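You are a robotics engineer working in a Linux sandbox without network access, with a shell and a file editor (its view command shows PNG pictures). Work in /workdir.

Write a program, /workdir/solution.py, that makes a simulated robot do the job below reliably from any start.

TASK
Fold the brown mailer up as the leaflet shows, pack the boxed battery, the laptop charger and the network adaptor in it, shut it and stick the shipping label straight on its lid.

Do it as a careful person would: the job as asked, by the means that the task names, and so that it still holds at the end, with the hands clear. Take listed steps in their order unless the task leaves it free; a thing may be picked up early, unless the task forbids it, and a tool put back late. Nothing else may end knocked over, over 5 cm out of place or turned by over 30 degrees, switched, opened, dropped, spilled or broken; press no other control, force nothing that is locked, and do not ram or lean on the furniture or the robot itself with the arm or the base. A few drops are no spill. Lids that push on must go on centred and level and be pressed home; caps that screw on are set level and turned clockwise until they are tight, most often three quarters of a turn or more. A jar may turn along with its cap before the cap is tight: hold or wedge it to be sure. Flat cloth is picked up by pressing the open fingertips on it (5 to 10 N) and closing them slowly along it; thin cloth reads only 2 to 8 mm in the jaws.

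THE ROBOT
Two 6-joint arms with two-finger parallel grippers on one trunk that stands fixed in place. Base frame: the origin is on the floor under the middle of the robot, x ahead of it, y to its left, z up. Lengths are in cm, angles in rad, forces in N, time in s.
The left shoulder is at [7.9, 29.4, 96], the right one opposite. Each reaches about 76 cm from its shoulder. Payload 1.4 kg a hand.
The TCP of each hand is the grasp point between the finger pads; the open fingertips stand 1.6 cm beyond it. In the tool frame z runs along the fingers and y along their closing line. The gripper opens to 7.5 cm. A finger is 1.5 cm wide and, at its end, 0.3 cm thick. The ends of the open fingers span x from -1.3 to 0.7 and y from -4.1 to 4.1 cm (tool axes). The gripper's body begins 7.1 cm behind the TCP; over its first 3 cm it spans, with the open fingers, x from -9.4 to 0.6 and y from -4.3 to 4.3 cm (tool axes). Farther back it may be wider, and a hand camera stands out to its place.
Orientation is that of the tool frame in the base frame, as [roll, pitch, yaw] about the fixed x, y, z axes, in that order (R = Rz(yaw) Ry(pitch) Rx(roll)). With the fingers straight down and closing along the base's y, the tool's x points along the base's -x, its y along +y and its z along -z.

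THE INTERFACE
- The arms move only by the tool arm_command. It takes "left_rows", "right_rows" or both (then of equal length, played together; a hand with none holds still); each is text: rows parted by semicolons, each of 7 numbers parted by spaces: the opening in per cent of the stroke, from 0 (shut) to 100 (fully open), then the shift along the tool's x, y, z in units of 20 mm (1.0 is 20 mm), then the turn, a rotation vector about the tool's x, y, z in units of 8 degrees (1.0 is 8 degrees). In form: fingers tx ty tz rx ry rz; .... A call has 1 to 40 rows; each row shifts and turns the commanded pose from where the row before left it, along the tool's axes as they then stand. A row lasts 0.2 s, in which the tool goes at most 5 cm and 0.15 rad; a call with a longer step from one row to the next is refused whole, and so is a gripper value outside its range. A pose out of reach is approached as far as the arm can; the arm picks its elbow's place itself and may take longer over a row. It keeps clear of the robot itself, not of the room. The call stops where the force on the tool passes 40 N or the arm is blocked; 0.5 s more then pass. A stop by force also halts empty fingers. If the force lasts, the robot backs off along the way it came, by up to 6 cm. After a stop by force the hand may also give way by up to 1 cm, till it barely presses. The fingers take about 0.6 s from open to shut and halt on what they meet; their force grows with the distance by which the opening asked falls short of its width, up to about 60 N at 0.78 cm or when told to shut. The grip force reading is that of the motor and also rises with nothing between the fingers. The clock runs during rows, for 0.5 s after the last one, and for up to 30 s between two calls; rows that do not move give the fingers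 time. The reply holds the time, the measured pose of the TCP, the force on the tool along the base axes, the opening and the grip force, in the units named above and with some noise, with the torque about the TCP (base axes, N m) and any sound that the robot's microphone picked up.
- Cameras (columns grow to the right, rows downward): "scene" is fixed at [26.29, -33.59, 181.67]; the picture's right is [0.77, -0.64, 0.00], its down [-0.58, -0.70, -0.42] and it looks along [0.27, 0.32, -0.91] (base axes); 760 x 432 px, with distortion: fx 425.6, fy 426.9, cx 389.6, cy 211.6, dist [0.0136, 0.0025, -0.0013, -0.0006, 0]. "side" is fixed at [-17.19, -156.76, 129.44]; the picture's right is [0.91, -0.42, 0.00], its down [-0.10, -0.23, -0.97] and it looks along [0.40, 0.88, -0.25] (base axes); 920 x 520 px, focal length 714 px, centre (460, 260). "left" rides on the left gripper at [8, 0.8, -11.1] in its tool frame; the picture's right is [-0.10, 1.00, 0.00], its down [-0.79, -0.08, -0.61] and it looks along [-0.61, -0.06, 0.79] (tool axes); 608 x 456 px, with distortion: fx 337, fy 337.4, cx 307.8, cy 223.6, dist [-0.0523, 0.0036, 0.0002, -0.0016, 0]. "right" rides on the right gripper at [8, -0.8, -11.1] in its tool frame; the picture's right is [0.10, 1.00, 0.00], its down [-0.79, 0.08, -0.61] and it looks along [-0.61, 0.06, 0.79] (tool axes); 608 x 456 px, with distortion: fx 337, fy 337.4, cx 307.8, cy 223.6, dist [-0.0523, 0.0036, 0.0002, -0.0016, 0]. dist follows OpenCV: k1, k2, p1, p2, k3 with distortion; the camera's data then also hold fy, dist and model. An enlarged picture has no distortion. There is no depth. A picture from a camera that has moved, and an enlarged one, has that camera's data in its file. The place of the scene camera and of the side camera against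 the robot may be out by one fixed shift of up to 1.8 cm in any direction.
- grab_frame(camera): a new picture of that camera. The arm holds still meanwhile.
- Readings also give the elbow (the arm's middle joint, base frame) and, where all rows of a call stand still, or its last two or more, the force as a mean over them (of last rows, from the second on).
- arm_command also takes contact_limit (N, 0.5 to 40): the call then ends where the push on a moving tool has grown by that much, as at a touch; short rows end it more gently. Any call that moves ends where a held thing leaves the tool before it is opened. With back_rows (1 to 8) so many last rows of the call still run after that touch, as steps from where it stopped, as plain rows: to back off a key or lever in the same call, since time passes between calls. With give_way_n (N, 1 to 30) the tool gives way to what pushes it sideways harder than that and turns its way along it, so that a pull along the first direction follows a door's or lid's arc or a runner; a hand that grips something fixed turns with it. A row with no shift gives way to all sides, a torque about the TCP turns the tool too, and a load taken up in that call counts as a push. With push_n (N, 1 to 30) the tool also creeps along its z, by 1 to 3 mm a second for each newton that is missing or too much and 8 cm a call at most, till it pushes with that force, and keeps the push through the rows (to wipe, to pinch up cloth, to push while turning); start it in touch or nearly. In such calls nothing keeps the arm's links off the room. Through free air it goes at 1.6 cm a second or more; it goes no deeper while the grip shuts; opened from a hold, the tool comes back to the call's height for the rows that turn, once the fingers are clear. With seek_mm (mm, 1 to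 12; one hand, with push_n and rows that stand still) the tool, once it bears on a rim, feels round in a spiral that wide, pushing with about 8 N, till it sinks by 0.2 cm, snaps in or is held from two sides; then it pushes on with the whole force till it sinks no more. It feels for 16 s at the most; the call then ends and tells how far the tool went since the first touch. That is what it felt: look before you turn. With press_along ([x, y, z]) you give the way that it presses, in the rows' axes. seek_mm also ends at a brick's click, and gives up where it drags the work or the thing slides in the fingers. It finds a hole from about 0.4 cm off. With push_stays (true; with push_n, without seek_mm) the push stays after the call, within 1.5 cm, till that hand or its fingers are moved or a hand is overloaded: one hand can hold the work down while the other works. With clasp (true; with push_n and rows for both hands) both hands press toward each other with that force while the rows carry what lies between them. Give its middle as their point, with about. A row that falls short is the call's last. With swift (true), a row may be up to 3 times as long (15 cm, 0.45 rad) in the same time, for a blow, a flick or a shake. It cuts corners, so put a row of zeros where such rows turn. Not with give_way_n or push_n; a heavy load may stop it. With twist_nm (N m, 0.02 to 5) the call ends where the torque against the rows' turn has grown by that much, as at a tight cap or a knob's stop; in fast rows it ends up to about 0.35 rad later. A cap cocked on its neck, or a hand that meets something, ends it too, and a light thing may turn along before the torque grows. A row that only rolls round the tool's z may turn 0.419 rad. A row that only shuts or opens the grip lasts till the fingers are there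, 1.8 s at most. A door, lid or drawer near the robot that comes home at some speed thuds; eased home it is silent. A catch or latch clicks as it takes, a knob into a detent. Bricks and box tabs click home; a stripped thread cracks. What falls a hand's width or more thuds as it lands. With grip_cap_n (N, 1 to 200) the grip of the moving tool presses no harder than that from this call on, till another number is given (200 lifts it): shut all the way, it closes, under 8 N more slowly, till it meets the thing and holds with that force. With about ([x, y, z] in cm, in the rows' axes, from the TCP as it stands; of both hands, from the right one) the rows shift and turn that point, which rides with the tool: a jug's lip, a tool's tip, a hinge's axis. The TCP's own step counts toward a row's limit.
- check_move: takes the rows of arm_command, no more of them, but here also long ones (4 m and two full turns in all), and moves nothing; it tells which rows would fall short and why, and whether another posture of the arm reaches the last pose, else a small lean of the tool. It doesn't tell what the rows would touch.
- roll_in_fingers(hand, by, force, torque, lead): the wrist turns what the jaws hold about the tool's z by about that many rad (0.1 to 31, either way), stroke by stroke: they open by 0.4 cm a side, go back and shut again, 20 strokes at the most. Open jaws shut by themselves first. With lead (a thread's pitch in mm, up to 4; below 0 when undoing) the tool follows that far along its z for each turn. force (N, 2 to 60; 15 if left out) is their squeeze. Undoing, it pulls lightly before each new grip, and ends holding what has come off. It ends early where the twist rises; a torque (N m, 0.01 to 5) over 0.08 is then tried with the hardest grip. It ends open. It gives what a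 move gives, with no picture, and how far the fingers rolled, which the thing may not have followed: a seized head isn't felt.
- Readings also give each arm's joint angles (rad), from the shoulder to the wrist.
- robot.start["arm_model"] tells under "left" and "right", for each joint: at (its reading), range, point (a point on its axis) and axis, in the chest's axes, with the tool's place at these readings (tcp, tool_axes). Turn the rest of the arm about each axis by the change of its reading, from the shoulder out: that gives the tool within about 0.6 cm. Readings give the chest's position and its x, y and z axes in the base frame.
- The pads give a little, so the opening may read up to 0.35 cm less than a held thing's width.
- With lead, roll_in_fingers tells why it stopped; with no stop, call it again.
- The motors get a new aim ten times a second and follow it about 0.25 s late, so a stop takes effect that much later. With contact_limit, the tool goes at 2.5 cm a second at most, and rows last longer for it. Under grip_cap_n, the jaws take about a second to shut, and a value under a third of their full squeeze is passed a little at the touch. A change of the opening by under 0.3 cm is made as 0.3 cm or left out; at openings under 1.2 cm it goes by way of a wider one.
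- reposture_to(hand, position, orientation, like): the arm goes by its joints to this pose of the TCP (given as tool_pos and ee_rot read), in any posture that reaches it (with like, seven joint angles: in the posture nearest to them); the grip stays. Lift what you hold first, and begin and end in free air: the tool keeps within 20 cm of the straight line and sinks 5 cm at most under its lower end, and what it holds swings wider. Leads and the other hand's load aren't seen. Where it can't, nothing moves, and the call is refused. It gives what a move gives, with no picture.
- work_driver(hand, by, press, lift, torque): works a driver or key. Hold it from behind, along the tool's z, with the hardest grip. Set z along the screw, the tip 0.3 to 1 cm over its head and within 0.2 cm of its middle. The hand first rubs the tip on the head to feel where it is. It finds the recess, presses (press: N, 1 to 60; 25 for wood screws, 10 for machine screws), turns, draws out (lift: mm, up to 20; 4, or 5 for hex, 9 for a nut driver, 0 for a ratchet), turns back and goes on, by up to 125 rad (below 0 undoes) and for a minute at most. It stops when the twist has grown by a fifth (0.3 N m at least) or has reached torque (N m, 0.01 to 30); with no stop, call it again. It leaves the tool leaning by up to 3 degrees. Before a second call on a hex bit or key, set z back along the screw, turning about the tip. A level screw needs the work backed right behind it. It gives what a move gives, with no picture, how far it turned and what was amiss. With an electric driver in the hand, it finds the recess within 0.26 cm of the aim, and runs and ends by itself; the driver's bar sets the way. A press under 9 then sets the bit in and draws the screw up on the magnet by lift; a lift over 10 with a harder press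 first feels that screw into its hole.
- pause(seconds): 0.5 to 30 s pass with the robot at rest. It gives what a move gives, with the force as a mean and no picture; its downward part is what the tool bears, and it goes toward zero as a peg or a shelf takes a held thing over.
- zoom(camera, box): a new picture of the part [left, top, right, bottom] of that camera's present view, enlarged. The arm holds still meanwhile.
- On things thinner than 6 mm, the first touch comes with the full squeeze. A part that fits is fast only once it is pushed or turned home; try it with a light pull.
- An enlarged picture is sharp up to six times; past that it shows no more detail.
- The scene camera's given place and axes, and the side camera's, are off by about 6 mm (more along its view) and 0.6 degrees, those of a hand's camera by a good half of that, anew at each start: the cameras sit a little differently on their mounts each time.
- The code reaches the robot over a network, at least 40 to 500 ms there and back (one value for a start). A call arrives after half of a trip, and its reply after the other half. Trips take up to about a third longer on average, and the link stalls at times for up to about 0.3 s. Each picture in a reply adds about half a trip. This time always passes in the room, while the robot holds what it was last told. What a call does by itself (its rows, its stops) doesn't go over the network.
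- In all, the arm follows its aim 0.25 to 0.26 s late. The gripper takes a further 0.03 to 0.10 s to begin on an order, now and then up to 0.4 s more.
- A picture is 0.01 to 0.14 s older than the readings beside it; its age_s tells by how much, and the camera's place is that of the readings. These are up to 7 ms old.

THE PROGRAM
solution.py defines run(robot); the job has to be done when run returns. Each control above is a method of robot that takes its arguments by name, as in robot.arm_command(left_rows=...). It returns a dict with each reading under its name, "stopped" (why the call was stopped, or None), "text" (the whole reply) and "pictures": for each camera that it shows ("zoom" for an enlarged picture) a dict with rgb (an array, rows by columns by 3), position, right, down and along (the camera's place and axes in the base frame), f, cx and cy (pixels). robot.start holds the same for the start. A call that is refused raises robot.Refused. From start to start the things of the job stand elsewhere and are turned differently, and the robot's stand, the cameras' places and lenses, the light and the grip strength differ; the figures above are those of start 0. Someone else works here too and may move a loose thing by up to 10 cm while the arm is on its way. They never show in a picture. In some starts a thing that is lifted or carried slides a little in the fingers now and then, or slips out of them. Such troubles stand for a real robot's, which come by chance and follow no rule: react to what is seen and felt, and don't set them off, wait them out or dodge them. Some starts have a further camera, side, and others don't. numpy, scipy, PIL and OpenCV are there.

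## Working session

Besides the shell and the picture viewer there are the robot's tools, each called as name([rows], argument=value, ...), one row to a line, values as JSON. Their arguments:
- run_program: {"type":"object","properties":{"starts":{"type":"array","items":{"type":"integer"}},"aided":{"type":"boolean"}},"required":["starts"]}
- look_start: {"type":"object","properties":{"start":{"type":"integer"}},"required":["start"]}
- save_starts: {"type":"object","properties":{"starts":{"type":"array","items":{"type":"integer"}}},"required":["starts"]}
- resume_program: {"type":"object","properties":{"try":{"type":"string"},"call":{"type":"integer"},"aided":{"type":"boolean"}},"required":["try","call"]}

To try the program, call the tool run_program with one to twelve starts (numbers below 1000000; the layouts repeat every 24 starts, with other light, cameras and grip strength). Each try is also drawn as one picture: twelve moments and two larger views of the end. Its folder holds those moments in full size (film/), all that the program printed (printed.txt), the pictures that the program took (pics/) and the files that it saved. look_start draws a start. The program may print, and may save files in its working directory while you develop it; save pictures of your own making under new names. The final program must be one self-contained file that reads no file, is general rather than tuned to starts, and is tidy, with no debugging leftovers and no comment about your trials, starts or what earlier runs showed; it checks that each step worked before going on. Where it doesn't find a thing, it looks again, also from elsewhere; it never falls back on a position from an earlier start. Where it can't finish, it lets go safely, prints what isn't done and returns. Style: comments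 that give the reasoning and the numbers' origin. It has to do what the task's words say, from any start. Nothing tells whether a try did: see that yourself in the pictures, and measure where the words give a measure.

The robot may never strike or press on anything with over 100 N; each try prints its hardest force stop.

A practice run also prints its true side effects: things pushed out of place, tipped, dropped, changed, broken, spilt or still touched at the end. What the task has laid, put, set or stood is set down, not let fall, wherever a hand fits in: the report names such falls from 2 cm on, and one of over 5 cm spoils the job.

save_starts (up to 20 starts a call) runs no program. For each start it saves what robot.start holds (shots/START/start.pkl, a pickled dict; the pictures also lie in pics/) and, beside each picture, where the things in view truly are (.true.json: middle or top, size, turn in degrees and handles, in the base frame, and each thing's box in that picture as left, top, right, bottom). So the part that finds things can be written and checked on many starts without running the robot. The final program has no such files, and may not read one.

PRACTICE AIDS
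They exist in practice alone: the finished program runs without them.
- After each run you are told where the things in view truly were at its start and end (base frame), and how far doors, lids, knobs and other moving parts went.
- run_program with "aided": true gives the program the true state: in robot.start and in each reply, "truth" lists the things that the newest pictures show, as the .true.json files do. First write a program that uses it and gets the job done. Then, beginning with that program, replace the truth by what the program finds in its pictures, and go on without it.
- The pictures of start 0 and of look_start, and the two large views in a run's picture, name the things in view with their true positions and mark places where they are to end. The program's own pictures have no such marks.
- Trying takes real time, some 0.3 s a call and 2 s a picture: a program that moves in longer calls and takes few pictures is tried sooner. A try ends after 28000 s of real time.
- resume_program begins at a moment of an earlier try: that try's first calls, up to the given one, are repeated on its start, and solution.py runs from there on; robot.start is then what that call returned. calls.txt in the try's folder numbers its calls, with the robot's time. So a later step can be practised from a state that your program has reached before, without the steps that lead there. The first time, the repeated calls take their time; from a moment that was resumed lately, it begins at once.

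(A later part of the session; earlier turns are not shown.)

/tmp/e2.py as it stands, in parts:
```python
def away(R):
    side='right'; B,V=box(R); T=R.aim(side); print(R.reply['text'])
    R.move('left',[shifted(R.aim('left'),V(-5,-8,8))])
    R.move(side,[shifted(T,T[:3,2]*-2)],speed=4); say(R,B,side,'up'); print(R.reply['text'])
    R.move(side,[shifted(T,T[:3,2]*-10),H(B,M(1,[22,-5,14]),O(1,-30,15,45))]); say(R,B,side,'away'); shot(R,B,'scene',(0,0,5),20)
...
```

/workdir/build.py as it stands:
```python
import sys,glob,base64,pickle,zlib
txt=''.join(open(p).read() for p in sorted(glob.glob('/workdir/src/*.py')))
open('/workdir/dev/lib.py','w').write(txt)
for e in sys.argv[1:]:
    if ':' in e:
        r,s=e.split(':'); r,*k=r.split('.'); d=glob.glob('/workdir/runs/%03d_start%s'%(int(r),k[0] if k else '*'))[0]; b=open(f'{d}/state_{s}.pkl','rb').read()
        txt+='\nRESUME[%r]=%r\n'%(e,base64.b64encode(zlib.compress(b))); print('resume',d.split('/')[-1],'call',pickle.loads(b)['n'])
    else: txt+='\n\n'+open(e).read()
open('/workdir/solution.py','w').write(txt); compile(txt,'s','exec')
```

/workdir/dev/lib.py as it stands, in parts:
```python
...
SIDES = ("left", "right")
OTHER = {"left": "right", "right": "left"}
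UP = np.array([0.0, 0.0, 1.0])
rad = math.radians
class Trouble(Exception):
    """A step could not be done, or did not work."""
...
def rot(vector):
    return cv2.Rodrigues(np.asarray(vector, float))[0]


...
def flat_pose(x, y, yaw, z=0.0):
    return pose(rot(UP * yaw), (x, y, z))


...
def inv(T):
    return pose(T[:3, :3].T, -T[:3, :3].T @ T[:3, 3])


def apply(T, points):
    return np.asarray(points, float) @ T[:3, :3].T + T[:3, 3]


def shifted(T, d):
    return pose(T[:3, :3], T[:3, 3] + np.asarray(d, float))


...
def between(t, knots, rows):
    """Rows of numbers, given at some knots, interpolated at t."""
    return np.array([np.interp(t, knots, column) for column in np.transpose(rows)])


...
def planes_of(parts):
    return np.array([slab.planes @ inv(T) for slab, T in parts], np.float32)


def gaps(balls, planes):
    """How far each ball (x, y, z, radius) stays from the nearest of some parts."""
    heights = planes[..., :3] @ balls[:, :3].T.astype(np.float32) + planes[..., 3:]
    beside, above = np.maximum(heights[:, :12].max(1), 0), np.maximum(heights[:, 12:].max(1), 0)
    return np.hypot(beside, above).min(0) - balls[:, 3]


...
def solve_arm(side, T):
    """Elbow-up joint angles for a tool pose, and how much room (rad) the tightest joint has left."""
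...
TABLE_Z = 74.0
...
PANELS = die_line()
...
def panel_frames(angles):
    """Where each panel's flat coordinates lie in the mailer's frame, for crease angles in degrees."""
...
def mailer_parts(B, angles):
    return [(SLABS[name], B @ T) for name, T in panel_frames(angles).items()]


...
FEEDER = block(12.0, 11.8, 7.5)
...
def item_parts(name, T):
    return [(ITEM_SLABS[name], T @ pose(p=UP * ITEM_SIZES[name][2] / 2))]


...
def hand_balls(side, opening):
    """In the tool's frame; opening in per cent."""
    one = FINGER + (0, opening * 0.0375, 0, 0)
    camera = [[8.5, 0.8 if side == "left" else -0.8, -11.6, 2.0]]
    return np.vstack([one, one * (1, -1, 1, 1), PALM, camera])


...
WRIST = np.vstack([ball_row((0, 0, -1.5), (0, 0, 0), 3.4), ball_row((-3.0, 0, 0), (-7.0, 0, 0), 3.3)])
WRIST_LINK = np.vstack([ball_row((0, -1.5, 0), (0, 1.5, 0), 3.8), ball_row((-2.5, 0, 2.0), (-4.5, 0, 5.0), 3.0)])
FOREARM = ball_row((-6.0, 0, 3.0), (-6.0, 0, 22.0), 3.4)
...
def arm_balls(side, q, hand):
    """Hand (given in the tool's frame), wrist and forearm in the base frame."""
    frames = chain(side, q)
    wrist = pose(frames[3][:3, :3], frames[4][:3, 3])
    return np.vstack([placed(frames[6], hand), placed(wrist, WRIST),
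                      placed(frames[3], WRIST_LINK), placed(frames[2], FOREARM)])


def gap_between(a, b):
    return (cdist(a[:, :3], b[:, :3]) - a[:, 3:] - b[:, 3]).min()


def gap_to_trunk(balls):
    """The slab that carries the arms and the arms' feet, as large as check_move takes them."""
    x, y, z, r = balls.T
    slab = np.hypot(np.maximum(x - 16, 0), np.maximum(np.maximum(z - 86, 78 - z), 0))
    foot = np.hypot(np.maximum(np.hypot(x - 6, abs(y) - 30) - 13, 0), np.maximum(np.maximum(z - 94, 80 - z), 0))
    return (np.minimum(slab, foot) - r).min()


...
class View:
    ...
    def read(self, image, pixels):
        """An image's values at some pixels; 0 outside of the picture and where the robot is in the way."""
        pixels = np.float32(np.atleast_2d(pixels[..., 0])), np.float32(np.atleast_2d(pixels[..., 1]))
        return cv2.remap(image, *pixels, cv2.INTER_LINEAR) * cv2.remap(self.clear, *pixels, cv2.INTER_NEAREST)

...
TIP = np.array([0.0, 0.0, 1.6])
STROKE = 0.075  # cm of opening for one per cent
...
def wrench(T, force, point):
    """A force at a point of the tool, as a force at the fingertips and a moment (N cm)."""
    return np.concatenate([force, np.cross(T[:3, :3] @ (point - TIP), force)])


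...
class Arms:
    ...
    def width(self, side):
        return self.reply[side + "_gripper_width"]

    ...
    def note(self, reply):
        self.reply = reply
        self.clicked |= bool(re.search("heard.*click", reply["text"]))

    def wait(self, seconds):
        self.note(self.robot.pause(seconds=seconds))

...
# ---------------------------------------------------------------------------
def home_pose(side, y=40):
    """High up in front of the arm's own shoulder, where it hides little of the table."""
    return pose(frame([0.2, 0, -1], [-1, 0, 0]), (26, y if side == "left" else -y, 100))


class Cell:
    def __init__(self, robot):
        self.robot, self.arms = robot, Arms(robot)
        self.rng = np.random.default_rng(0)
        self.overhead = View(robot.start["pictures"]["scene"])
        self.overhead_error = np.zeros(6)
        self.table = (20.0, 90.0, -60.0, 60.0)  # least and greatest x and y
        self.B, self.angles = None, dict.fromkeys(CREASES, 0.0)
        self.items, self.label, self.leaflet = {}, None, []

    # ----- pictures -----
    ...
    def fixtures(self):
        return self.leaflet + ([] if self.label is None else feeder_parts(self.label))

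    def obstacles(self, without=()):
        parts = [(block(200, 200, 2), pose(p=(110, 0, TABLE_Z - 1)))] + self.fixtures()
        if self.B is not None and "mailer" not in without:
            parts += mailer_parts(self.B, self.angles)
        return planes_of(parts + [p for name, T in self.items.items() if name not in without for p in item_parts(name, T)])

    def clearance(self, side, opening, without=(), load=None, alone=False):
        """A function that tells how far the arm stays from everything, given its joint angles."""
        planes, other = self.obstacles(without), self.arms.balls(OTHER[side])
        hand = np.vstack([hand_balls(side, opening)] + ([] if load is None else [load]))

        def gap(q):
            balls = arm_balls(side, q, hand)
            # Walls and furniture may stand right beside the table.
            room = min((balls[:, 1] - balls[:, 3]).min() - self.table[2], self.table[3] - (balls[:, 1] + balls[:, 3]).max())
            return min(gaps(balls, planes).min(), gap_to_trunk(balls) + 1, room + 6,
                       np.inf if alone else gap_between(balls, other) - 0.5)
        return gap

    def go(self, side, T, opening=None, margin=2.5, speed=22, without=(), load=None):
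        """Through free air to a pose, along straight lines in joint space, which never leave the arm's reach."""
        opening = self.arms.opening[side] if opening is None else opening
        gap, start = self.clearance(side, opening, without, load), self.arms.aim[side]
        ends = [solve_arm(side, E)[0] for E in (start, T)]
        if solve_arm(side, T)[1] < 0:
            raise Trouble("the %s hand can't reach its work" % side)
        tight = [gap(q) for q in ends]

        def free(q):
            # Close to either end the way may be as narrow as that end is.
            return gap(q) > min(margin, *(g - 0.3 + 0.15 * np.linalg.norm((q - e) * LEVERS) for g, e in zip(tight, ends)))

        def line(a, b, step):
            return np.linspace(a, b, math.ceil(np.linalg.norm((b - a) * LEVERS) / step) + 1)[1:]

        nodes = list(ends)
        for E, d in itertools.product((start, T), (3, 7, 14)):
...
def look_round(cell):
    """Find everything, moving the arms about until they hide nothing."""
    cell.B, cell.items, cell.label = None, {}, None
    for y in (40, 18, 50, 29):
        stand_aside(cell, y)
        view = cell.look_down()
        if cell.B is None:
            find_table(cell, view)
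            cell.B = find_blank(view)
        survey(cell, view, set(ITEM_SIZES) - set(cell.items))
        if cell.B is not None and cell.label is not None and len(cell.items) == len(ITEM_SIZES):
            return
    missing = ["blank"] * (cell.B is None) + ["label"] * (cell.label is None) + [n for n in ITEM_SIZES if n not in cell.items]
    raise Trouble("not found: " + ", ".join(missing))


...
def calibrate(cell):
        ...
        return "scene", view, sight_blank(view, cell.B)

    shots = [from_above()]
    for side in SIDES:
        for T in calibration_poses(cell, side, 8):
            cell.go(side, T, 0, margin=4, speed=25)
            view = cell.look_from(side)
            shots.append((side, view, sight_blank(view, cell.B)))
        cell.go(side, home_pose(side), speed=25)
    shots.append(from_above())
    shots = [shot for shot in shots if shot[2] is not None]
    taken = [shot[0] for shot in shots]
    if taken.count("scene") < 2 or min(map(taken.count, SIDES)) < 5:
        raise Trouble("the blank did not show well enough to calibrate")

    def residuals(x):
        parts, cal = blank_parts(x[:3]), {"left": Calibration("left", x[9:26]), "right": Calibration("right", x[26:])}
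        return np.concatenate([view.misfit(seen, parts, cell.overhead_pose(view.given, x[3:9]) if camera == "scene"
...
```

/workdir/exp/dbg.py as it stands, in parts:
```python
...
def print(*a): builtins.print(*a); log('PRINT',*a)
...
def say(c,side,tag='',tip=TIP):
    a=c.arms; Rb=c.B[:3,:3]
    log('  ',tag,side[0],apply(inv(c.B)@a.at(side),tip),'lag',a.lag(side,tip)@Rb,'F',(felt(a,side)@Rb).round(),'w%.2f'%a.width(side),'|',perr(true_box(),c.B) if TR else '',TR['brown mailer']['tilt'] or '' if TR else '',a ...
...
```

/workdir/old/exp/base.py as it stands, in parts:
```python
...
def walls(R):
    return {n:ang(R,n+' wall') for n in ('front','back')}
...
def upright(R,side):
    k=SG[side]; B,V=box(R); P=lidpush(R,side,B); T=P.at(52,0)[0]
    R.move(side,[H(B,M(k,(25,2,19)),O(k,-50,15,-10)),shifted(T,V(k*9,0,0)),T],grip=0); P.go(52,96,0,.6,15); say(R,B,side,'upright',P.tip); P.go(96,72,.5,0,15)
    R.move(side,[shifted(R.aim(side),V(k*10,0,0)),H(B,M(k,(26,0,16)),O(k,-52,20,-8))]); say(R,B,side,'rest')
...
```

```bash
cd /workdir; python3 - <<'E'
s=open('src/40_cell.py').read()
a=s.index('    def obstacles(self'); b=s.index('    def go(self')
s=s[:a]+'''    def obstacles(self, without=()):
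        parts = self.fixtures() + [(FEEDER, pose())]  # a stand-in on the floor, so that there is always one
        if self.B is not None and "mailer" not in without:
            parts += mailer_parts(self.B, self.angles)
        return planes_of(parts + [p for name, T in self.items.items() if name not in without for p in item_parts(name, T)])

    def clearance(self, side, opening, without=(), load=None, working=False):
        """A function that tells how far the arm stays from everything, given its joint angles.
        At work the fingertips may touch the table, gaps near them count for more, and the other arm is left out."""
        planes, other = self.obstacles(without), self.arms.balls(OTHER[side])
        hand = np.vstack([hand_balls(side, opening)] + ([] if load is None else [load]))
        from_tips = np.linalg.norm(np.abs(hand[:, :3] - TIP) - (0, opening * STROKE / 2, 0), axis=1)
        from_tips = np.pad(from_tips, (0, len(WRIST) + len(WRIST_LINK) + len(FOREARM)), constant_values=99)
        weight = 1 / np.clip(from_tips / 8, 0.3, 1) if working else 1

        def gap(q):
            balls = arm_balls(side, q, hand)
            _, y, z, r = balls.T
            table = z - r - TABLE_Z + 9 * working * (from_tips < 2)
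            # Walls and furniture may stand right beside the table.
            room = 6 + min((y - r).min() - self.table[2], self.table[3] - (y + r).max())
            return min((np.minimum(gaps(balls, planes), table) * weight).min(), gap_to_trunk(balls) + 1, room,
                       np.inf if working else gap_between(balls, other) - 0.5)
        return gap

    def rater(self, side, opening, without=()):
        """A function that rates working poses by their least margin (cm; 1 rad to a joint's end counts as 15)."""
        gap = self.clearance(side, opening, without, working=True)

        def rate(poses):
            solved = [solve_arm(side, T) for T in poses]
            room = 15 * min(room for _, room in solved)
            return room if room < 0 else min(room, *(gap(q) for q, _ in solved))
        return rate

'''+s[b:]
s=s.replace('''def home_pose(side, y=40):
    """High up in front of the arm's own shoulder, where it hides little of the table."""
    return pose(frame([0.2, 0, -1], [-1, 0, 0]), (26, y if side == "left" else -y, 100))''','''def home_pose(side, y=36):
    """High up in front of the arm's own shoulder, where it hides little of the table."""
    return pose(frame([0.2, 0, -1], [-1, 0, 0]), (27, y if side == "left" else -y, 97))''')
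s=s.replace("self.items, self.label, self.leaflet = {}, None, []","self.items, self.label, self.leaflet = {}, None, []\n        self.pinching = None  # the hand that holds the mailer by its front wall")
s+='''
    def go_home(self, side):
        if np.linalg.norm(self.arms.aim[side] - home_pose(side)) > 0.1:
            self.go(side, home_pose(side), speed=25)

    def back_off(self):
        """After trouble: let go of everything, and draw both hands out along their fingers and away."""
        self.pinching = None
        for side in SIDES:
            for _ in range(3):
                try:
                    if self.arms.aim[side][2, 3] < TABLE_Z + 21:
                        self.arms.move(side, [self.arms.at(side)], 6)
                        if self.arms.width(side) > 0.15:
                            self.arms.set_opening(side, min(self.arms.width(side) / STROKE + 15, 100))
                        T = self.arms.aim[side]
                        self.arms.move(side, [shifted(T, -T[:3, 2] * 3), shifted(T, UP * 2 - T[:3, 2] * 6)], 6)
                    self.go_home(side)
                    break
                except Trouble:
                    continue
'''
open('src/40_cell.py','w').write(s)
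s=open('src/45_survey.py').read()
s=s.replace("        cell.go(side, home_pose(side), speed=25)\n","        cell.go_home(side)\n").replace("(40, 18, 50, 29)","(36, 18, 50, 27)")
open('src/45_survey.py','w').write(s)
E
cat > src/50_hand.py <<'E'


# ---------------------------------------------------------------------------
# Working at the mailer. It is symmetric, so every move is written for the
# right hand in the mailer's frame and is mirrored for the left one. The leans
# come from a search for the most room between hand, panels and joint limits.
# ---------------------------------------------------------------------------
MIRROR, FLIP = np.diag([-1.0, 1, 1, 1]), np.diag([1.0, -1, 1, 1])
X, Y = np.eye(3)[:2]


def axes(tx, ty, az):
    """A lean: the fingers point down, swung tx degrees toward +X and ty toward +Y;
    the camera stands toward the front (az = 0), the right (90) or the left (-90)."""
    return rot([rad(ty), -rad(tx), 0]) @ frame(-UP, [math.sin(rad(az)), -math.cos(rad(az)), 0])


def tool(point, lean, tip=TIP):
    """The tool's pose that brings a point of it, by default the fingertips, to a point."""
    R = axes(*lean) if np.ndim(lean) == 1 else lean
    return pose(R, point - R @ tip)


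def one_finger(point, lean, opening, toward):
    """The same for the pad of the finger that stands toward a direction."""
    return tool(point, lean, TIP + Y * opening * STROKE / 2 * np.sign(axes(*lean)[:, 1] @ toward))


def on_panel(name, point, angles):
    return apply(panel_frames(angles)[name], point)


def mirror(side, T):
    return T if side == "right" else MIRROR @ T @ FLIP


class Hand:
    def __init__(self, cell, side):
        self.cell, self.arms, self.side = cell, cell.arms, side

    @property
    def other(self):
        return Hand(self.cell, OTHER[self.side])

    @property
    def aim(self):
        return mirror(self.side, inv(self.cell.B) @ self.arms.aim[self.side])

    @property
    def at(self):
        return mirror(self.side, inv(self.cell.B) @ self.arms.at(self.side))

    def lag(self, tip=TIP):
        return apply(self.aim, tip) - apply(self.at, tip)

    def own(self, part):
        return self.side + " " + part

    def placed(self, waypoint):
        if not isinstance(waypoint, tuple):
            return self.cell.B @ mirror(self.side, waypoint)
        T, push, *opening = waypoint
        if push is not None:
            push = np.reshape(push, (-1, 3))
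            push = push * (1 if self.side == "right" else np.array([[-1, 1, 1], [1, -1, -1]])[:len(push)])
            push = (push @ self.cell.B[:3, :3].T).ravel()
        return (self.placed(T), push, *opening)

    def move(self, waypoints, speed=15, opening=None, **options):
        self.arms.move(self.side, [self.placed(w) for w in waypoints], speed, opening, **options)

    def go(self, T, opening, **options):
        self.cell.go(self.side, self.placed(T), opening, **options)

    def set_opening(self, opening, rows=3, **options):
        self.arms.set_opening(self.side, opening, rows, **options)

    def draw_off(self, step, speed=12):
        """Take the push off, then step away."""
        self.move([self.aim, shifted(self.aim, step)], speed)

    def leave(self, step):
        self.draw_off(step)
        self.cell.go_home(self.side)

    def press(self, T, force, opening=0, above=4):
        """Hold the card down on the table with the fingertips."""
        self.go(shifted(T, UP * above), opening, margin=1.5)
        self.move([shifted(T, UP * 1.2), T, (T, -force * UP)], 6)


class Fold:
    """Turning a crease with fingertips that bear on one point of a panel beyond it. The moment (N cm) is what
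    the crease resists with at a right angle. Card springs back to about 0.57 of the angle it was bent to."""

    def __init__(self, crease, panel, point, leans, moment, rest=(), tip=TIP):
        self.crease, self.panel, self.point, self.leans, self.tip = crease, panel, point, leans, tip
        self.rest = dict(rest)
        _, pivot, axis, _ = PANELS[crease]
        self.force = moment / abs(np.cross([*axis, 0], np.subtract(point, [*pivot, 0]))[2])

    def frame(self, angle):
        return panel_frames({**self.rest, self.crease: angle})[self.panel]

    def pose(self, angle):
        point = apply(self.frame(angle), self.point)
        point[2] = max(point[2], 0.25)
        return tool(point, between(angle, list(self.leans), list(self.leans.values())), self.tip)

    def at(self, angle, effort):
        return self.pose(angle), self.frame(angle)[:3, 2] * self.force * effort

    def sweep(self, *marks):
        """Waypoints every 6 degrees through marks of (angle, share of the moment)."""
        return [self.at(*mark) for a, b in zip(marks, marks[1:])
                for mark in np.linspace(a, b, int(abs(b[0] - a[0]) / 6) + 2)]

    def lead(self, hand, first, last, efforts, most=14):
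        """A sweep in stages, each of which adds to the push what the hand lagged behind in the one before."""
        extra = np.zeros(3)

        def pushed(angle):
            T, push = self.at(angle, np.interp(angle, *efforts))
            push = push + self.frame(angle)[:3, :3] @ extra
            return T, push * min(1, most / np.linalg.norm(push))

        stages = np.linspace(first, last, math.ceil(abs(last - first) / 15) + 1)
        for a, b in zip(stages, stages[1:]):
            for attempt in range(3):
                hand.move([pushed(c) for c in (np.linspace(a, b, 4)[1:] if attempt == 0 else [b])], 8)
                lag = hand.lag(self.tip) @ self.frame(b)[:3, :3]
                extra += 2 * (lag - np.clip(lag, -0.15, 0.15))
                if np.linalg.norm(lag) < 0.6:
                    break


def until(cell, what, done, attempt, look, tries=3):
    """Do a step, look at what came of it, and do it again if need be."""
    for count in range(tries):
        try:
            attempt(count)
        except Trouble as trouble:
            note("again", what, trouble)
            cell.back_off()
        look()
        if done():
            return
    raise Trouble("could not " + what)


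def fold_until(cell, what, least, attempt, tries=3):
    """The same for a step that has to leave some creases at no less than some angles."""
    until(cell, what, lambda: all(cell.angles[name] >= angle for name, angle in least.items()),
          attempt, lambda: inspect(cell, least), tries)
E
cat > src/60_fold.py <<'E'


# ---------------------------------------------------------------------------
# Leaflet step 2: the front and back walls
# ---------------------------------------------------------------------------
HOLD_BACK_WALL = tool((2, 8, 0.3), (-35, 10, 10))
HOLD_MIDDLE = tool((1, 0, 0.3), (-11, 3, 17))
HOLD_END = tool((7, 0.5, 0.3), (-35, 8, 80))
HOLD_INNER_WALL = tool((20.5, 0, 0.3), (-40, 0, 90))
FRONT_LEANS = {0: (-16, 35, 90), 90: (-22, 40, 90)}
FRONT_UP = Fold("front", "front", (5, -10.5, -0.5), FRONT_LEANS, 26)
FRONT_OVER = Fold("front", "front", (-4, -10.9, -0.5), FRONT_LEANS, 24)
# The back wall is raised by the flap's edge, with the side of a finger 2.8 cm above its tip.
BACK_UP = Fold("back", "flap", (8.7, 24.5, -0.9), {12: (-42, 34, -15), 60: (-62, 22, -15), 100: (-55, 5, -15)},
               28, tip=np.array([0.3, 0, -1.2]))


def at_front_edge(angle, radius=17.02):
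    """An open finger's pad against the front edge, which swings about the back crease."""
    return one_finger((4, 4.9 - radius * math.cos(rad(angle)), radius * math.sin(rad(angle)) + 0.05), (0, 8, 90), 40, -Y)


def crack(hand):
    """No finger gets under flat card, but a rubber pad pressed against its edge lifts it by friction.
    That bends the back crease, after which the front edge stays clear of the table."""
    def push(angle):
        return rot(-X * rad(angle)) @ (0, 6, 2)

    before = at_front_edge(0, 17.9)
    for _ in range(3):
        hand.go(shifted(before, UP * 3), 40, margin=1.5)
        hand.move([before, (before, -2.5 * UP), (at_front_edge(0), (0, 7, -2.5))], 3)
        say(hand, "edge")
        hand.move([(at_front_edge(a), push(a)) for a in range(3, 46, 3)], 8)
        say(hand, "45")
        # If the edge has slipped off the pad, nothing stands against the push.
        held = np.linalg.norm(hand.lag()) < 1.5
        hand.move([at_front_edge(45), at_front_edge(25, 19), at_front_edge(12, 20)], 8)
        if held:
            return


def raise_front(cell, hand, count):
    holder = hand.other
    holder.press(HOLD_BACK_WALL, 20)
    crack(hand)
    before = tool((5, -13.8, 0.5), FRONT_LEANS[0])
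    hand.move([shifted(before, UP * 2.5), before], 8, 0)
    hand.move([shifted(before, Y * 3.2)], 4)
    holder.draw_off(UP * 4)
    holder.move([shifted(HOLD_MIDDLE, UP * 5), shifted(HOLD_MIDDLE, UP * 1.5)])
    holder.move([HOLD_MIDDLE, (HOLD_MIDDLE, -20 * UP)], 4)
    say(hand, "under")
    hand.move(FRONT_UP.sweep((5, 0.5), (30, 1.2), (60, 1)), 5)
    FRONT_UP.lead(hand, 60, 90, ([0], [1]))
    say(hand, "apex")
    hand.move(FRONT_UP.sweep((90, 1), (35, 0)), 10)
    cell.angles.update(front=45, back=12)
    hand.leave((2, -3, 3))
    holder.draw_off(UP * 3)
    holder.press(HOLD_END, 20, above=3)


def raise_back(cell, hand, count):
    hand.other.press(HOLD_END, 20, above=3) if hand.other.aim[2, 3] > 6 else None
    first = BACK_UP.pose(9)
    hand.go(shifted(first, (5, 0, 3)), 0)
    hand.move([shifted(first, X * 5), first], 5)
    hand.move(BACK_UP.sweep((9, 0), (30, 1), (70, 1)), 11)
    say(hand, "apex", BACK_UP.tip)
    hand.move(BACK_UP.sweep((70, 1), (33, 0)))
    cell.angles["back"] = 36
    hand.leave(X * 7)
    hand.other.draw_off((3, 0, 3))
    hand.other.press(HOLD_INNER_WALL, 25, 100, 3)


def behind_lid(back, lid, panel, point, lean, moment, drag=0.0):
    F = panel_frames({"back": back, "lid": lid})[panel]
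    return tool(apply(F, (*point, -0.5)), lean), (F[:3, 2] - drag * F[:3, 1]) * moment / (point[1] - 4.9)


# Past upright the lid would take the bend in place of the back crease, so the finger slides down to the wall.
BACK_OVER = [behind_lid(*row) for row in (
    (104, 10, "flap", (6.5, 23.5), (-42, -8, -15), 30), (112, 8, "lid", (6, 19.5), (-37, -12, -15), 30, 0.4),
    (122, 4, "lid", (5, 15), (-33, -12, -15), 30, 0.4), (131, 0, "back", (3, 11.6), (-28, -12, -15), 30, 0.4),
    (138, 0, "back", (3, 11.4), (-28, -8, -15), 50), (144, 0, "back", (3, 11.4), (-28, -4, -15), 90))]
BACK_EASED = [behind_lid(*row) for row in (
    (130, 0, "back", (3, 11.4), (-28, -8, -15), 20), (112, 0, "lid", (5, 15), (-33, -12, -15), 10),
    (95, 0, "flap", (6.5, 23.5), (-42, -8, -15), 3), (70, 0, "flap", (8, 23.5), (-55, 0, -15), 0))]


def get_behind_lid(cell, hand):
    """Come in from the side, behind the leaning lid; gives the angle at which the finger then stands."""
    angle = min(cell.angles["back"] + cell.angles["lid"] * 0.6 - 10, 70)
    hand.go(shifted(BACK_UP.pose(angle), X * 7), 0)
    hand.move([BACK_UP.pose(angle)], 10)
    return angle


def hold_inner_wall(holder):
    if np.linalg.norm(holder.aim - HOLD_INNER_WALL) > 3:
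        holder.press(HOLD_INNER_WALL, 25, 100)


def overbend_back(cell, hand, count):
    hold_inner_wall(hand.other)
    angle = get_behind_lid(cell, hand)
    hand.move(BACK_UP.sweep((angle, 0), (90, 1), (105, 1)))
    hand.move(BACK_OVER, 8)
    cell.arms.wait(4)  # a crease goes on yielding for some seconds
    say(hand, "apex")
    hand.move(BACK_EASED, 12)
    cell.angles.update(back=80, lid=2)
    hand.leave(X * 10)


def overbend_front(cell, hand, count):
    hold_inner_wall(hand.other)
    angle = max(cell.angles["front"] - 25, 10)
    hand.go(shifted(FRONT_OVER.pose(angle), (0, -2.5, 1)), 0, margin=1.5)
    hand.move(FRONT_OVER.sweep((angle, 0), (90, 1), (133, 1.3)), 12)
    hand.move(FRONT_OVER.sweep((133, 1.3), (143, 3.3)), 8)
    cell.arms.wait(4)
    say(hand, "apex")
    hand.move(FRONT_OVER.sweep((143, 2), (70, 0)))
    cell.angles["front"] = 82
    hand.leave((0, -2, 5))


def fold_walls(cell):
    hand = Hand(cell, "left")
    fold_until(cell, "raise the front wall", dict(front=28, back=4), lambda n: raise_front(cell, hand, n))
    fold_until(cell, "raise the back wall", dict(back=24), lambda n: raise_back(cell, hand, n))
    fold_until(cell, "set the back wall", dict(back=66, lid=-20), lambda n: overbend_back(cell, hand, n))
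    fold_until(cell, "set the front wall", dict(front=70), lambda n: overbend_front(cell, hand, n))
    hand.other.leave(UP * 4)


# ---------------------------------------------------------------------------
# Leaflet steps 3 to 5: ears, outer walls, inner walls. One hand holds the
# mailer by its front wall, which also keeps that wall upright.
# ---------------------------------------------------------------------------
def on_front_wall(angle):
    return tool(on_panel("front", (6, -9.1, 0), {"front": angle}), rot(X * rad(90 - angle)) @ axes(-20, 0, 90))


def pinch(hand, force=15):
    cell = hand.cell
    if cell.pinching == hand.side:
        return
    unpinch(cell)
    T = on_front_wall(cell.angles["front"])
    hand.go(shifted(T, (1, -0.5, 6)), 55, margin=1.5)
    hand.move([T], 10)
    hand.set_opening(0, 4, grip_cap_n=200)
    cell.pinching = hand.side
    if not 0.1 < cell.arms.width(hand.side) < 0.5:
        raise Trouble("the front wall is not between the fingers")
    hand.move([(on_front_wall(88), -force * UP)])
    cell.angles["front"] = 88


def unpinch(cell):
    if cell.pinching:
        hand, cell.pinching = Hand(cell, cell.pinching), None
        hand.move([hand.aim])
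        hand.set_opening(45)
        hand.leave((1, -0.5, 6))
        inspect(cell, ["front"])


def ear_fold(wall, angles):
    y, lean = (-6.8, (-58, 15, -10)) if wall == "front" else (6.8, (-55, 35, -30))
    return Fold("right %s ear" % wall, "right %s ear" % wall, (13.1, y, -0.6), {0: lean}, 9,
                {name: angles[name] for name in ("front", "back")})


def fold_ear(cell, hand, wall, count):
    pinch(hand.other)
    name = hand.own(wall + " ear")
    fold, first = ear_fold(wall, cell.angles), min(cell.angles[name] - 25, 45)
    hand.go(shifted(fold.pose(first), (3, 0, 1)), 0, margin=1.5)
    hand.move(fold.sweep((first, 0), (first + 45, 1), (90, 1)), 6)
    # The back wall is not held, and leans back under the push.
    fold.rest["back"] = min(fold.rest["back"], 70)
    hand.move(fold.sweep((90, 1), (138, 1 + 0.5 * count)), 6)
    cell.arms.wait(3)
    say(hand, "apex")
    hand.move(fold.sweep((138, 1), (65, 0)), 10)
    cell.angles[name] = 78
    hand.draw_off((6, 0, 3))


def fold_ears(cell, hand):
    least = {hand.own(wall + " ear"): 60 for wall in ("front", "back")}

    def attempt(count):
        for wall in ("front", "back"):
            if cell.angles[hand.own(wall + " ear")] < 60:
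                fold_ear(cell, hand, wall, count)
        cell.go_home(hand.side)

    fold_until(cell, "fold in the %s ears" % hand.side, least, attempt)


def behind_end_wall(outer, roll, y, lean=(-52, 20, -8), force=0.0, opening=0):
    """The outer finger on the outside of the inner wall, near its end; roll is the bend of the two top creases."""
    F = panel_frames({"right outer": outer, "right top": roll / 2, "right inner": roll / 2})["right inner"]
    point = apply(F, (np.interp(roll, (10, 60), (23.3, 22.6)), y, -0.5))
    point[2] = max(point[2], 0.5)
    return one_finger(point, lean, opening, X), F[:3, 2] * force, opening


def raise_end_wall(cell, hand, count):
    """The holding hand lifts the whole mailer a little, so that a finger gets under the flat wall."""
    holder, under = hand.other, behind_end_wall(0, 0, -2)[0]
    pinch(holder)
    hand.go(shifted(under, (5, 0, 3)), 0, margin=1.5)
    hand.move([shifted(under, X * 5)], 8)
    held = holder.aim
    holder.move([held, shifted(held, UP * (3.8 + count))], 6)
    hand.move([under], 10)
    holder.move([held, (held, -15 * UP)], 5)
    say(hand, "under")
    hand.move([behind_end_wall(a, 0, -2, force=1.3) for a in range(5, 96, 10)], 8)
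    cell.arms.wait(2)
    say(hand, "apex")
    hand.move([behind_end_wall(a, 0, -2) for a in range(85, 24, -10)])
    cell.angles[hand.own("outer")] = 36
    hand.leave((4, 0, 1))


def straighten_back(cell, hand, count):
    pinch(hand.other)
    angle = get_behind_lid(cell, hand)
    hand.move(BACK_UP.sweep((angle, 0), (96 + 8 * count, 0.6)))
    say(hand, "apex", BACK_UP.tip)
    hand.move(BACK_UP.sweep((96, 0.5), (72, 0)))
    cell.angles["back"] = 80
    hand.leave(X * 10)


def astride_end_wall(angle, reach, push=(0, 0, 0), opening=None, tx=0):
    """One finger outside the upright outer wall, the other on the inner wall, which hangs from its top
    at an angle below level, at some reach from there."""
    x, _, z = np.array([9.63, 0, 7.45]) + rot(-Y * rad(angle)) @ (-reach, 0, 0.15)
    opening = opening or (10.47 - x) / STROKE
    return one_finger((x, 2.5, z), (tx, 40, 0), opening, -X), push, opening


def roll_end_wall(cell, hand, count):
    pinch(hand.other)
    first = max(cell.angles[hand.own("outer")] - 18, 8)
    start = behind_end_wall(first, 0, 0.8, (-52, 28, -8))[0]
    hand.go(shifted(start, (5, 0, 1)), 0, margin=1.5)
    hand.move([start] + [behind_end_wall(a, 0, 0.8, (-52, 28, -8)) for a in np.linspace(first, max(first, 40), 4)]
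              + [behind_end_wall(a, 5, 0.8, (-52, 23.5 + a / 10, -8), 1.3) for a in range(55, 96, 10)], 10)
    # The fingers open as they roll the inner wall over, so that one of them stays outside the outer wall.
    hand.move([behind_end_wall(90, roll, np.interp(roll, (10, 90), (0.8, 2)),
                               between(roll, (10, 90), [(-52, 33, -8), (-20, 38, 0)]), 2.5, min(100, (roll - 10) * 2.5))
               for roll in range(10, 101, 10)], 6)
    hand.move([astride_end_wall(*row) for row in (
        (15, 4.5, (0, 0, -3), 80, -10), (25, 4.4, (-1, 0, -4), 67), (45, 4.6, (-2, 0, -4)),
        (58, 5, (-2, 0, -3)), (70, 5, (-1, 0, -2)), (80, 4.9), (90, 4.9))], 3)
    hand.set_opening(0, 4)
    shut = cell.arms.width(hand.side)
    say(hand, "shut")
    # The tab drops into its slot once the wall's top is pressed down (by the palm) and the walls are squeezed.
    T = astride_end_wall(90, 5.2)[0]
    hand.move([T] * 3, opening=22)
    cell.arms.clicked, snug = False, (shut + 0.06) / STROKE
    for force, opening in ((5, 22), (5, snug), (28, snug), (28, 22), (28, shut / STROKE), (28, 22), (32, snug), (32, snug - 2)):
        hand.move([(T, wrench(T, -force * UP, np.array([0.3, 0, -7.0])))] * 2, opening=opening)
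        if cell.arms.clicked:
            break
    say(hand, "locked %s" % force)
    hand.set_opening(22)
    hand.move([T])
    hand.set_opening(40, 2)
    cell.angles.update({hand.own(part): 90 for part in ("outer", "top", "inner", "front ear", "back ear")}, back=87)
    hand.leave(T[:3, 2] * -9)


def raise_end(cell, hand):
    fold_until(cell, "raise the %s wall" % hand.side, {hand.own("outer"): 18}, lambda n: raise_end_wall(cell, hand, n))


def roll_end(cell, hand):
    if cell.angles["back"] < 76:
        fold_until(cell, "straighten the back wall", dict(back=72), lambda n: straighten_back(cell, hand, n))
    fold_until(cell, "lock the %s wall" % hand.side, {hand.own("outer"): 84, hand.own("inner"): 70},
               lambda n: roll_end_wall(cell, hand, n))
E
cat > /tmp/tol.py <<'E'
from lib import *
def P(w): return w[0] if isinstance(w,tuple) else w
A={'front':88,'back':80}
G={'crack':('l',[at_front_edge(0,17.9),at_front_edge(45),at_front_edge(12,20),tool((5,-13.8,.5),FRONT_LEANS[0]),FRONT_UP.pose(90)]),
'hold':('r',[HOLD_BACK_WALL,HOLD_MIDDLE,HOLD_END,HOLD_INNER_WALL]),
'back':('l',[shifted(BACK_UP.pose(9),X*5)]+[BACK_UP.pose(a) for a in (9,30,50,70,90,105)]),
'bover':('l',[P(w) for w in BACK_OVER+BACK_EASED]),
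'fover':('l',[FRONT_OVER.pose(a) for a in (10,50,90,120,143)]),
'pinch':('r',[on_front_wall(70),on_front_wall(88),shifted(on_front_wall(80),UP*6)]),
'ears':('r',[ear_fold(w,A).pose(a) for w in('front','back') for a in(-25,40,90,138)]),
'up':('r',[shifted(behind_end_wall(0,0,-2)[0],X*5)]+[behind_end_wall(a,0,-2)[0] for a in(0,45,95)]),
'roll':('r',[behind_end_wall(a,5,.8,(-52,28,-8))[0] for a in(10,50,95)]+[behind_end_wall(90,100,2,(-20,38,0),0,100)[0],astride_end_wall(90,5)[0],shifted(astride_end_wall(90,5)[0],astride_end_wall(90,5)[0][:3,2]*-9)])}
print(' '*14,' '.join('%7s'%n for n in G))
for x,y,yaw in [(x,0,-90) for x in(34,37,40,42,44,46)]+[(41,y,-90) for y in(-10,-5,5,10)]+[(41,0,a) for a in(-110,-100,-80,-70)]+[(40,8,-80),(40,8,-100),(37,8,-90),(37,-8,-90)]:
    B=flat_pose(x,y,rad(yaw),74); s=''
    for n,(sd,Ts) in G.items():
        sd='left' if sd=='l' else 'right'; r=[solve_arm(sd,B@mirror(sd,T)) for T in Ts]
        s+=' %3.0f/%3.0f'%(100*min(a[1] for a in r),min(gap_to_trunk(arm_balls(sd,a[0],hand_balls(sd,0))) for a in r))
    print('%3d %4d %5d'%(x,y,yaw),s)
E
python3 build.py; dev/py /tmp/tol.py
```

```text
                 crack    hold    back   bover   fover   pinch    ears      up    roll
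 34    0   -90   42/ -3  54/  7  61/ 11  56/ 10  79/ -3  56/  4  24/ -2  48/ -1  46/ -0
 37    0   -90   47/ -3  54/ 10  60/ 13  47/ 12  83/ -1  63/  7  37/  0  57/  2  54/  1
 40    0   -90   49/ -1  53/ 13  60/ 15  37/ 15  87/  1  72/ 10  49/  3  56/  5  55/  4
 42    0   -90   52/  0  53/ 15  23/ 17  14/ 17  91/  2  78/ 12  56/  5  56/  7  56/  6
 44    0   -90   54/  2  53/ 17 -23/ 17 -32/ 19  94/  4  85/ 14  56/  6  56/  9  56/  8
 46    0   -90   50/  3  53/ 19 -71/ 17 -79/ 19  99/  6  92/ 16  55/  8  56/ 11  57/ 10
 41  -10   -90   31/ -0  17/ 14  -7/ 18  28/ 16 105/  2  50/  8  49/  2  57/  6  51/  4
 41   -5   -90   47/ -0  35/ 14  24/ 19  39/ 16 107/  2  61/ 10  50/  2  56/  6  51/  5
 41    5   -90   31/ -0  71/ 14  53/ 14  22/ 16  68/  2  92/ 11  48/  5  57/  6  62/  5
 41   10   -90   13/ -2  29/ 14  41/ 13  -3/ 15  48/  2  97/ 11  47/  5  61/  6  72/  5
 41    0  -110   26/  1  50/  7 -171/ 17 -223/ 19  57/  2  87/  8  -3/ -3  21/ -2  20/ -2
 41    0  -100   35/  0  76/ 12 -57/ 17 -92/ 18  72/  2  79/ 10  24/  1  51/  0  48/  3
 41    0   -80   52/ -1  31/ 16  69/ 15  62/ 15  99/  2  75/ 11  50/  7  56/ 11  52/  7
 41    0   -70   46/ -1  12/ 17  80/ 14  68/ 14  91/  4  71/ 12  47/ 11  29/ 14  51/ 10
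 40    8   -80   35/ -2  55/ 15  57/ 11  46/ 13  71/  2  96/ 10  57/  8  57/ 11  58/  6
 40    8  -100    6/ -2  72/ 12 -31/ 15 -84/ 16  39/  1 101/  9  20/  0  39/ -1  38/  3
 37    8   -90   14/ -3  79/ 10  50/ 10  30/ 12  50/ -1  92/  7  31/  1  56/  2  55/  1
 37   -8   -90   45/ -3  21/ 10  72/ 17  59/ 12 101/ -1  41/  6  49/ -2  57/  2  44/  1
```

```bash
cd /workdir; ls -la . src exp dev old/exp; wc -l src/*
```

```text
.:
total 116
drwxr-xr-x 10 agent agent  4096 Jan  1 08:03 .
drwxr-xr-x 22 root  root   4096 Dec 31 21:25 ..
-rw-r--r--  1 agent agent   594 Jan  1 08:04 build.py
drwxr-xr-x  2 agent agent  4096 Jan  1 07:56 dev
drwxr-xr-x  2 agent agent  4096 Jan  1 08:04 exp
drwxr-xr-x  4 agent agent  4096 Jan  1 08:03 old
drwxr-xr-x  2 agent agent  4096 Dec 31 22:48 pics
drwxr-xr-x 99 agent agent  4096 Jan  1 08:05 runs
drwxr-xr-x 26 agent agent  4096 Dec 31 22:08 shots
-rw-r--r--  1 agent agent 68128 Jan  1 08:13 solution.py
drwxr-xr-x  2 agent agent  4096 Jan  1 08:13 src
drwxr-xr-x  3 agent agent  4096 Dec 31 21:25 start0

dev:
total 192
drwxr-xr-x  2 agent agent  4096 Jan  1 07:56 .
drwxr-xr-x 10 agent agent  4096 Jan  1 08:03 ..
-rwxr-xr-x  1 agent agent   229 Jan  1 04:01 b
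-rw-r--r--  1 agent agent 32473 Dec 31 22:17 cal6.pkl
-rw-r--r--  1 agent agent  3097 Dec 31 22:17 calfit.py
-rw-r--r--  1 agent agent  1856 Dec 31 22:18 calmodel.py
-rw-r--r--  1 agent agent  1097 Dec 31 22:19 calsave.py
-rw-r--r--  1 agent agent  2740 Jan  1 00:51 dry.py
-rw-r--r--  1 agent agent   945 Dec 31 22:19 hand.py
-rw-r--r--  1 agent agent   637 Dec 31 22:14 kin0.py
-rwxr-xr-x  1 agent agent    54 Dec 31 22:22 last
-rw-r--r--  1 agent agent 68128 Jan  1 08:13 lib.py
-rwxr-xr-x  1 agent agent   316 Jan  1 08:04 log
-rw-r--r--  1 agent agent  5051 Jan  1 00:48 opt.py
-rw-r--r--  1 agent agent   901 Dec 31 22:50 ov.py
-rw-r--r--  1 agent agent   591 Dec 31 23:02 p1.py
-rw-r--r--  1 agent agent  2423 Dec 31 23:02 plan.py
-rw-r--r--  1 agent agent  1680 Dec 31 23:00 probe.py
-rwxr-xr-x  1 agent agent   107 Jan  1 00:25 py
-rw-r--r--  1 agent agent   760 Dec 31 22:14 rect.py
-rw-r--r--  1 agent agent   938 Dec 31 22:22 sheet.py
-rw-r--r--  1 agent agent   583 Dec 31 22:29 stiff.py
-rw-r--r--  1 agent agent   880 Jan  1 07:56 tops.py
-rw-r--r--  1 agent agent   406 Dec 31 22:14 util.py

exp:
total 20
drwxr-xr-x  2 agent agent 4096 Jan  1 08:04 .
drwxr-xr-x 10 agent agent 4096 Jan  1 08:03 ..
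-rw-r--r--  1 agent agent 1692 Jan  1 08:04 a.py
-rw-r--r--  1 agent agent 5428 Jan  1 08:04 dbg.py

old/exp:
total 88
drwxr-xr-x 2 agent agent  4096 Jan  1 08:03 .
drwxr-xr-x 4 agent agent  4096 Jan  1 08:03 ..
-rw-r--r-- 1 agent agent 11794 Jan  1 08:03 base.py
-rw-r--r-- 1 agent agent  1486 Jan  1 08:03 cal.py
-rw-r--r-- 1 agent agent   654 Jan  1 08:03 cal4.py
-rw-r--r-- 1 agent agent  4429 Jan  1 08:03 dbg.py
-rw-r--r-- 1 agent agent  3089 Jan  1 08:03 e.py
-rw-r--r-- 1 agent agent  1667 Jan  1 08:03 fold.py
-rw-r--r-- 1 agent agent  2229 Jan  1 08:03 l.py
-rw-r--r-- 1 agent agent  1820 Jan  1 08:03 l2.py
-rw-r--r-- 1 agent agent  2107 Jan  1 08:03 l3.py
-rw-r--r-- 1 agent agent  1619 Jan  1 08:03 l4.py
-rw-r--r-- 1 agent agent  1678 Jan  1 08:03 l5.py
-rw-r--r-- 1 agent agent  1785 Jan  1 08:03 l6.py
-rw-r--r-- 1 agent agent  1788 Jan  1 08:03 l7.py
-rw-r--r-- 1 agent agent  1633 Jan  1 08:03 l8.py
-rw-r--r-- 1 agent agent  3754 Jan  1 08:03 pack.py
-rw-r--r-- 1 agent agent  4296 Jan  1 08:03 t.py

src:
total 92
drwxr-xr-x  2 agent agent  4096 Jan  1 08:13 .
drwxr-xr-x 10 agent agent  4096 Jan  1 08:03 ..
-rw-r--r--  1 agent agent  7952 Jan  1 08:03 10_geom.py
-rw-r--r--  1 agent agent  3708 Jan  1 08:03 20_mailer.py
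-rw-r--r--  1 agent agent  2774 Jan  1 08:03 25_body.py
-rw-r--r--  1 agent agent  8584 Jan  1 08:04 28_vision.py
-rw-r--r--  1 agent agent  8288 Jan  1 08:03 30_motion.py
-rw-r--r--  1 agent agent  8078 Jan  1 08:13 40_cell.py
-rw-r--r--  1 agent agent  9765 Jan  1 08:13 45_survey.py
-rw-r--r--  1 agent agent  6148 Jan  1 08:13 50_hand.py
-rw-r--r--  1 agent agent 12831 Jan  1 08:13 60_fold.py
  210 src/10_geom.py
   82 src/20_mailer.py
   65 src/25_body.py
  146 src/28_vision.py
  168 src/30_motion.py
  150 src/40_cell.py
  205 src/45_survey.py
  154 src/50_hand.py
  293 src/60_fold.py
 1473 total
```

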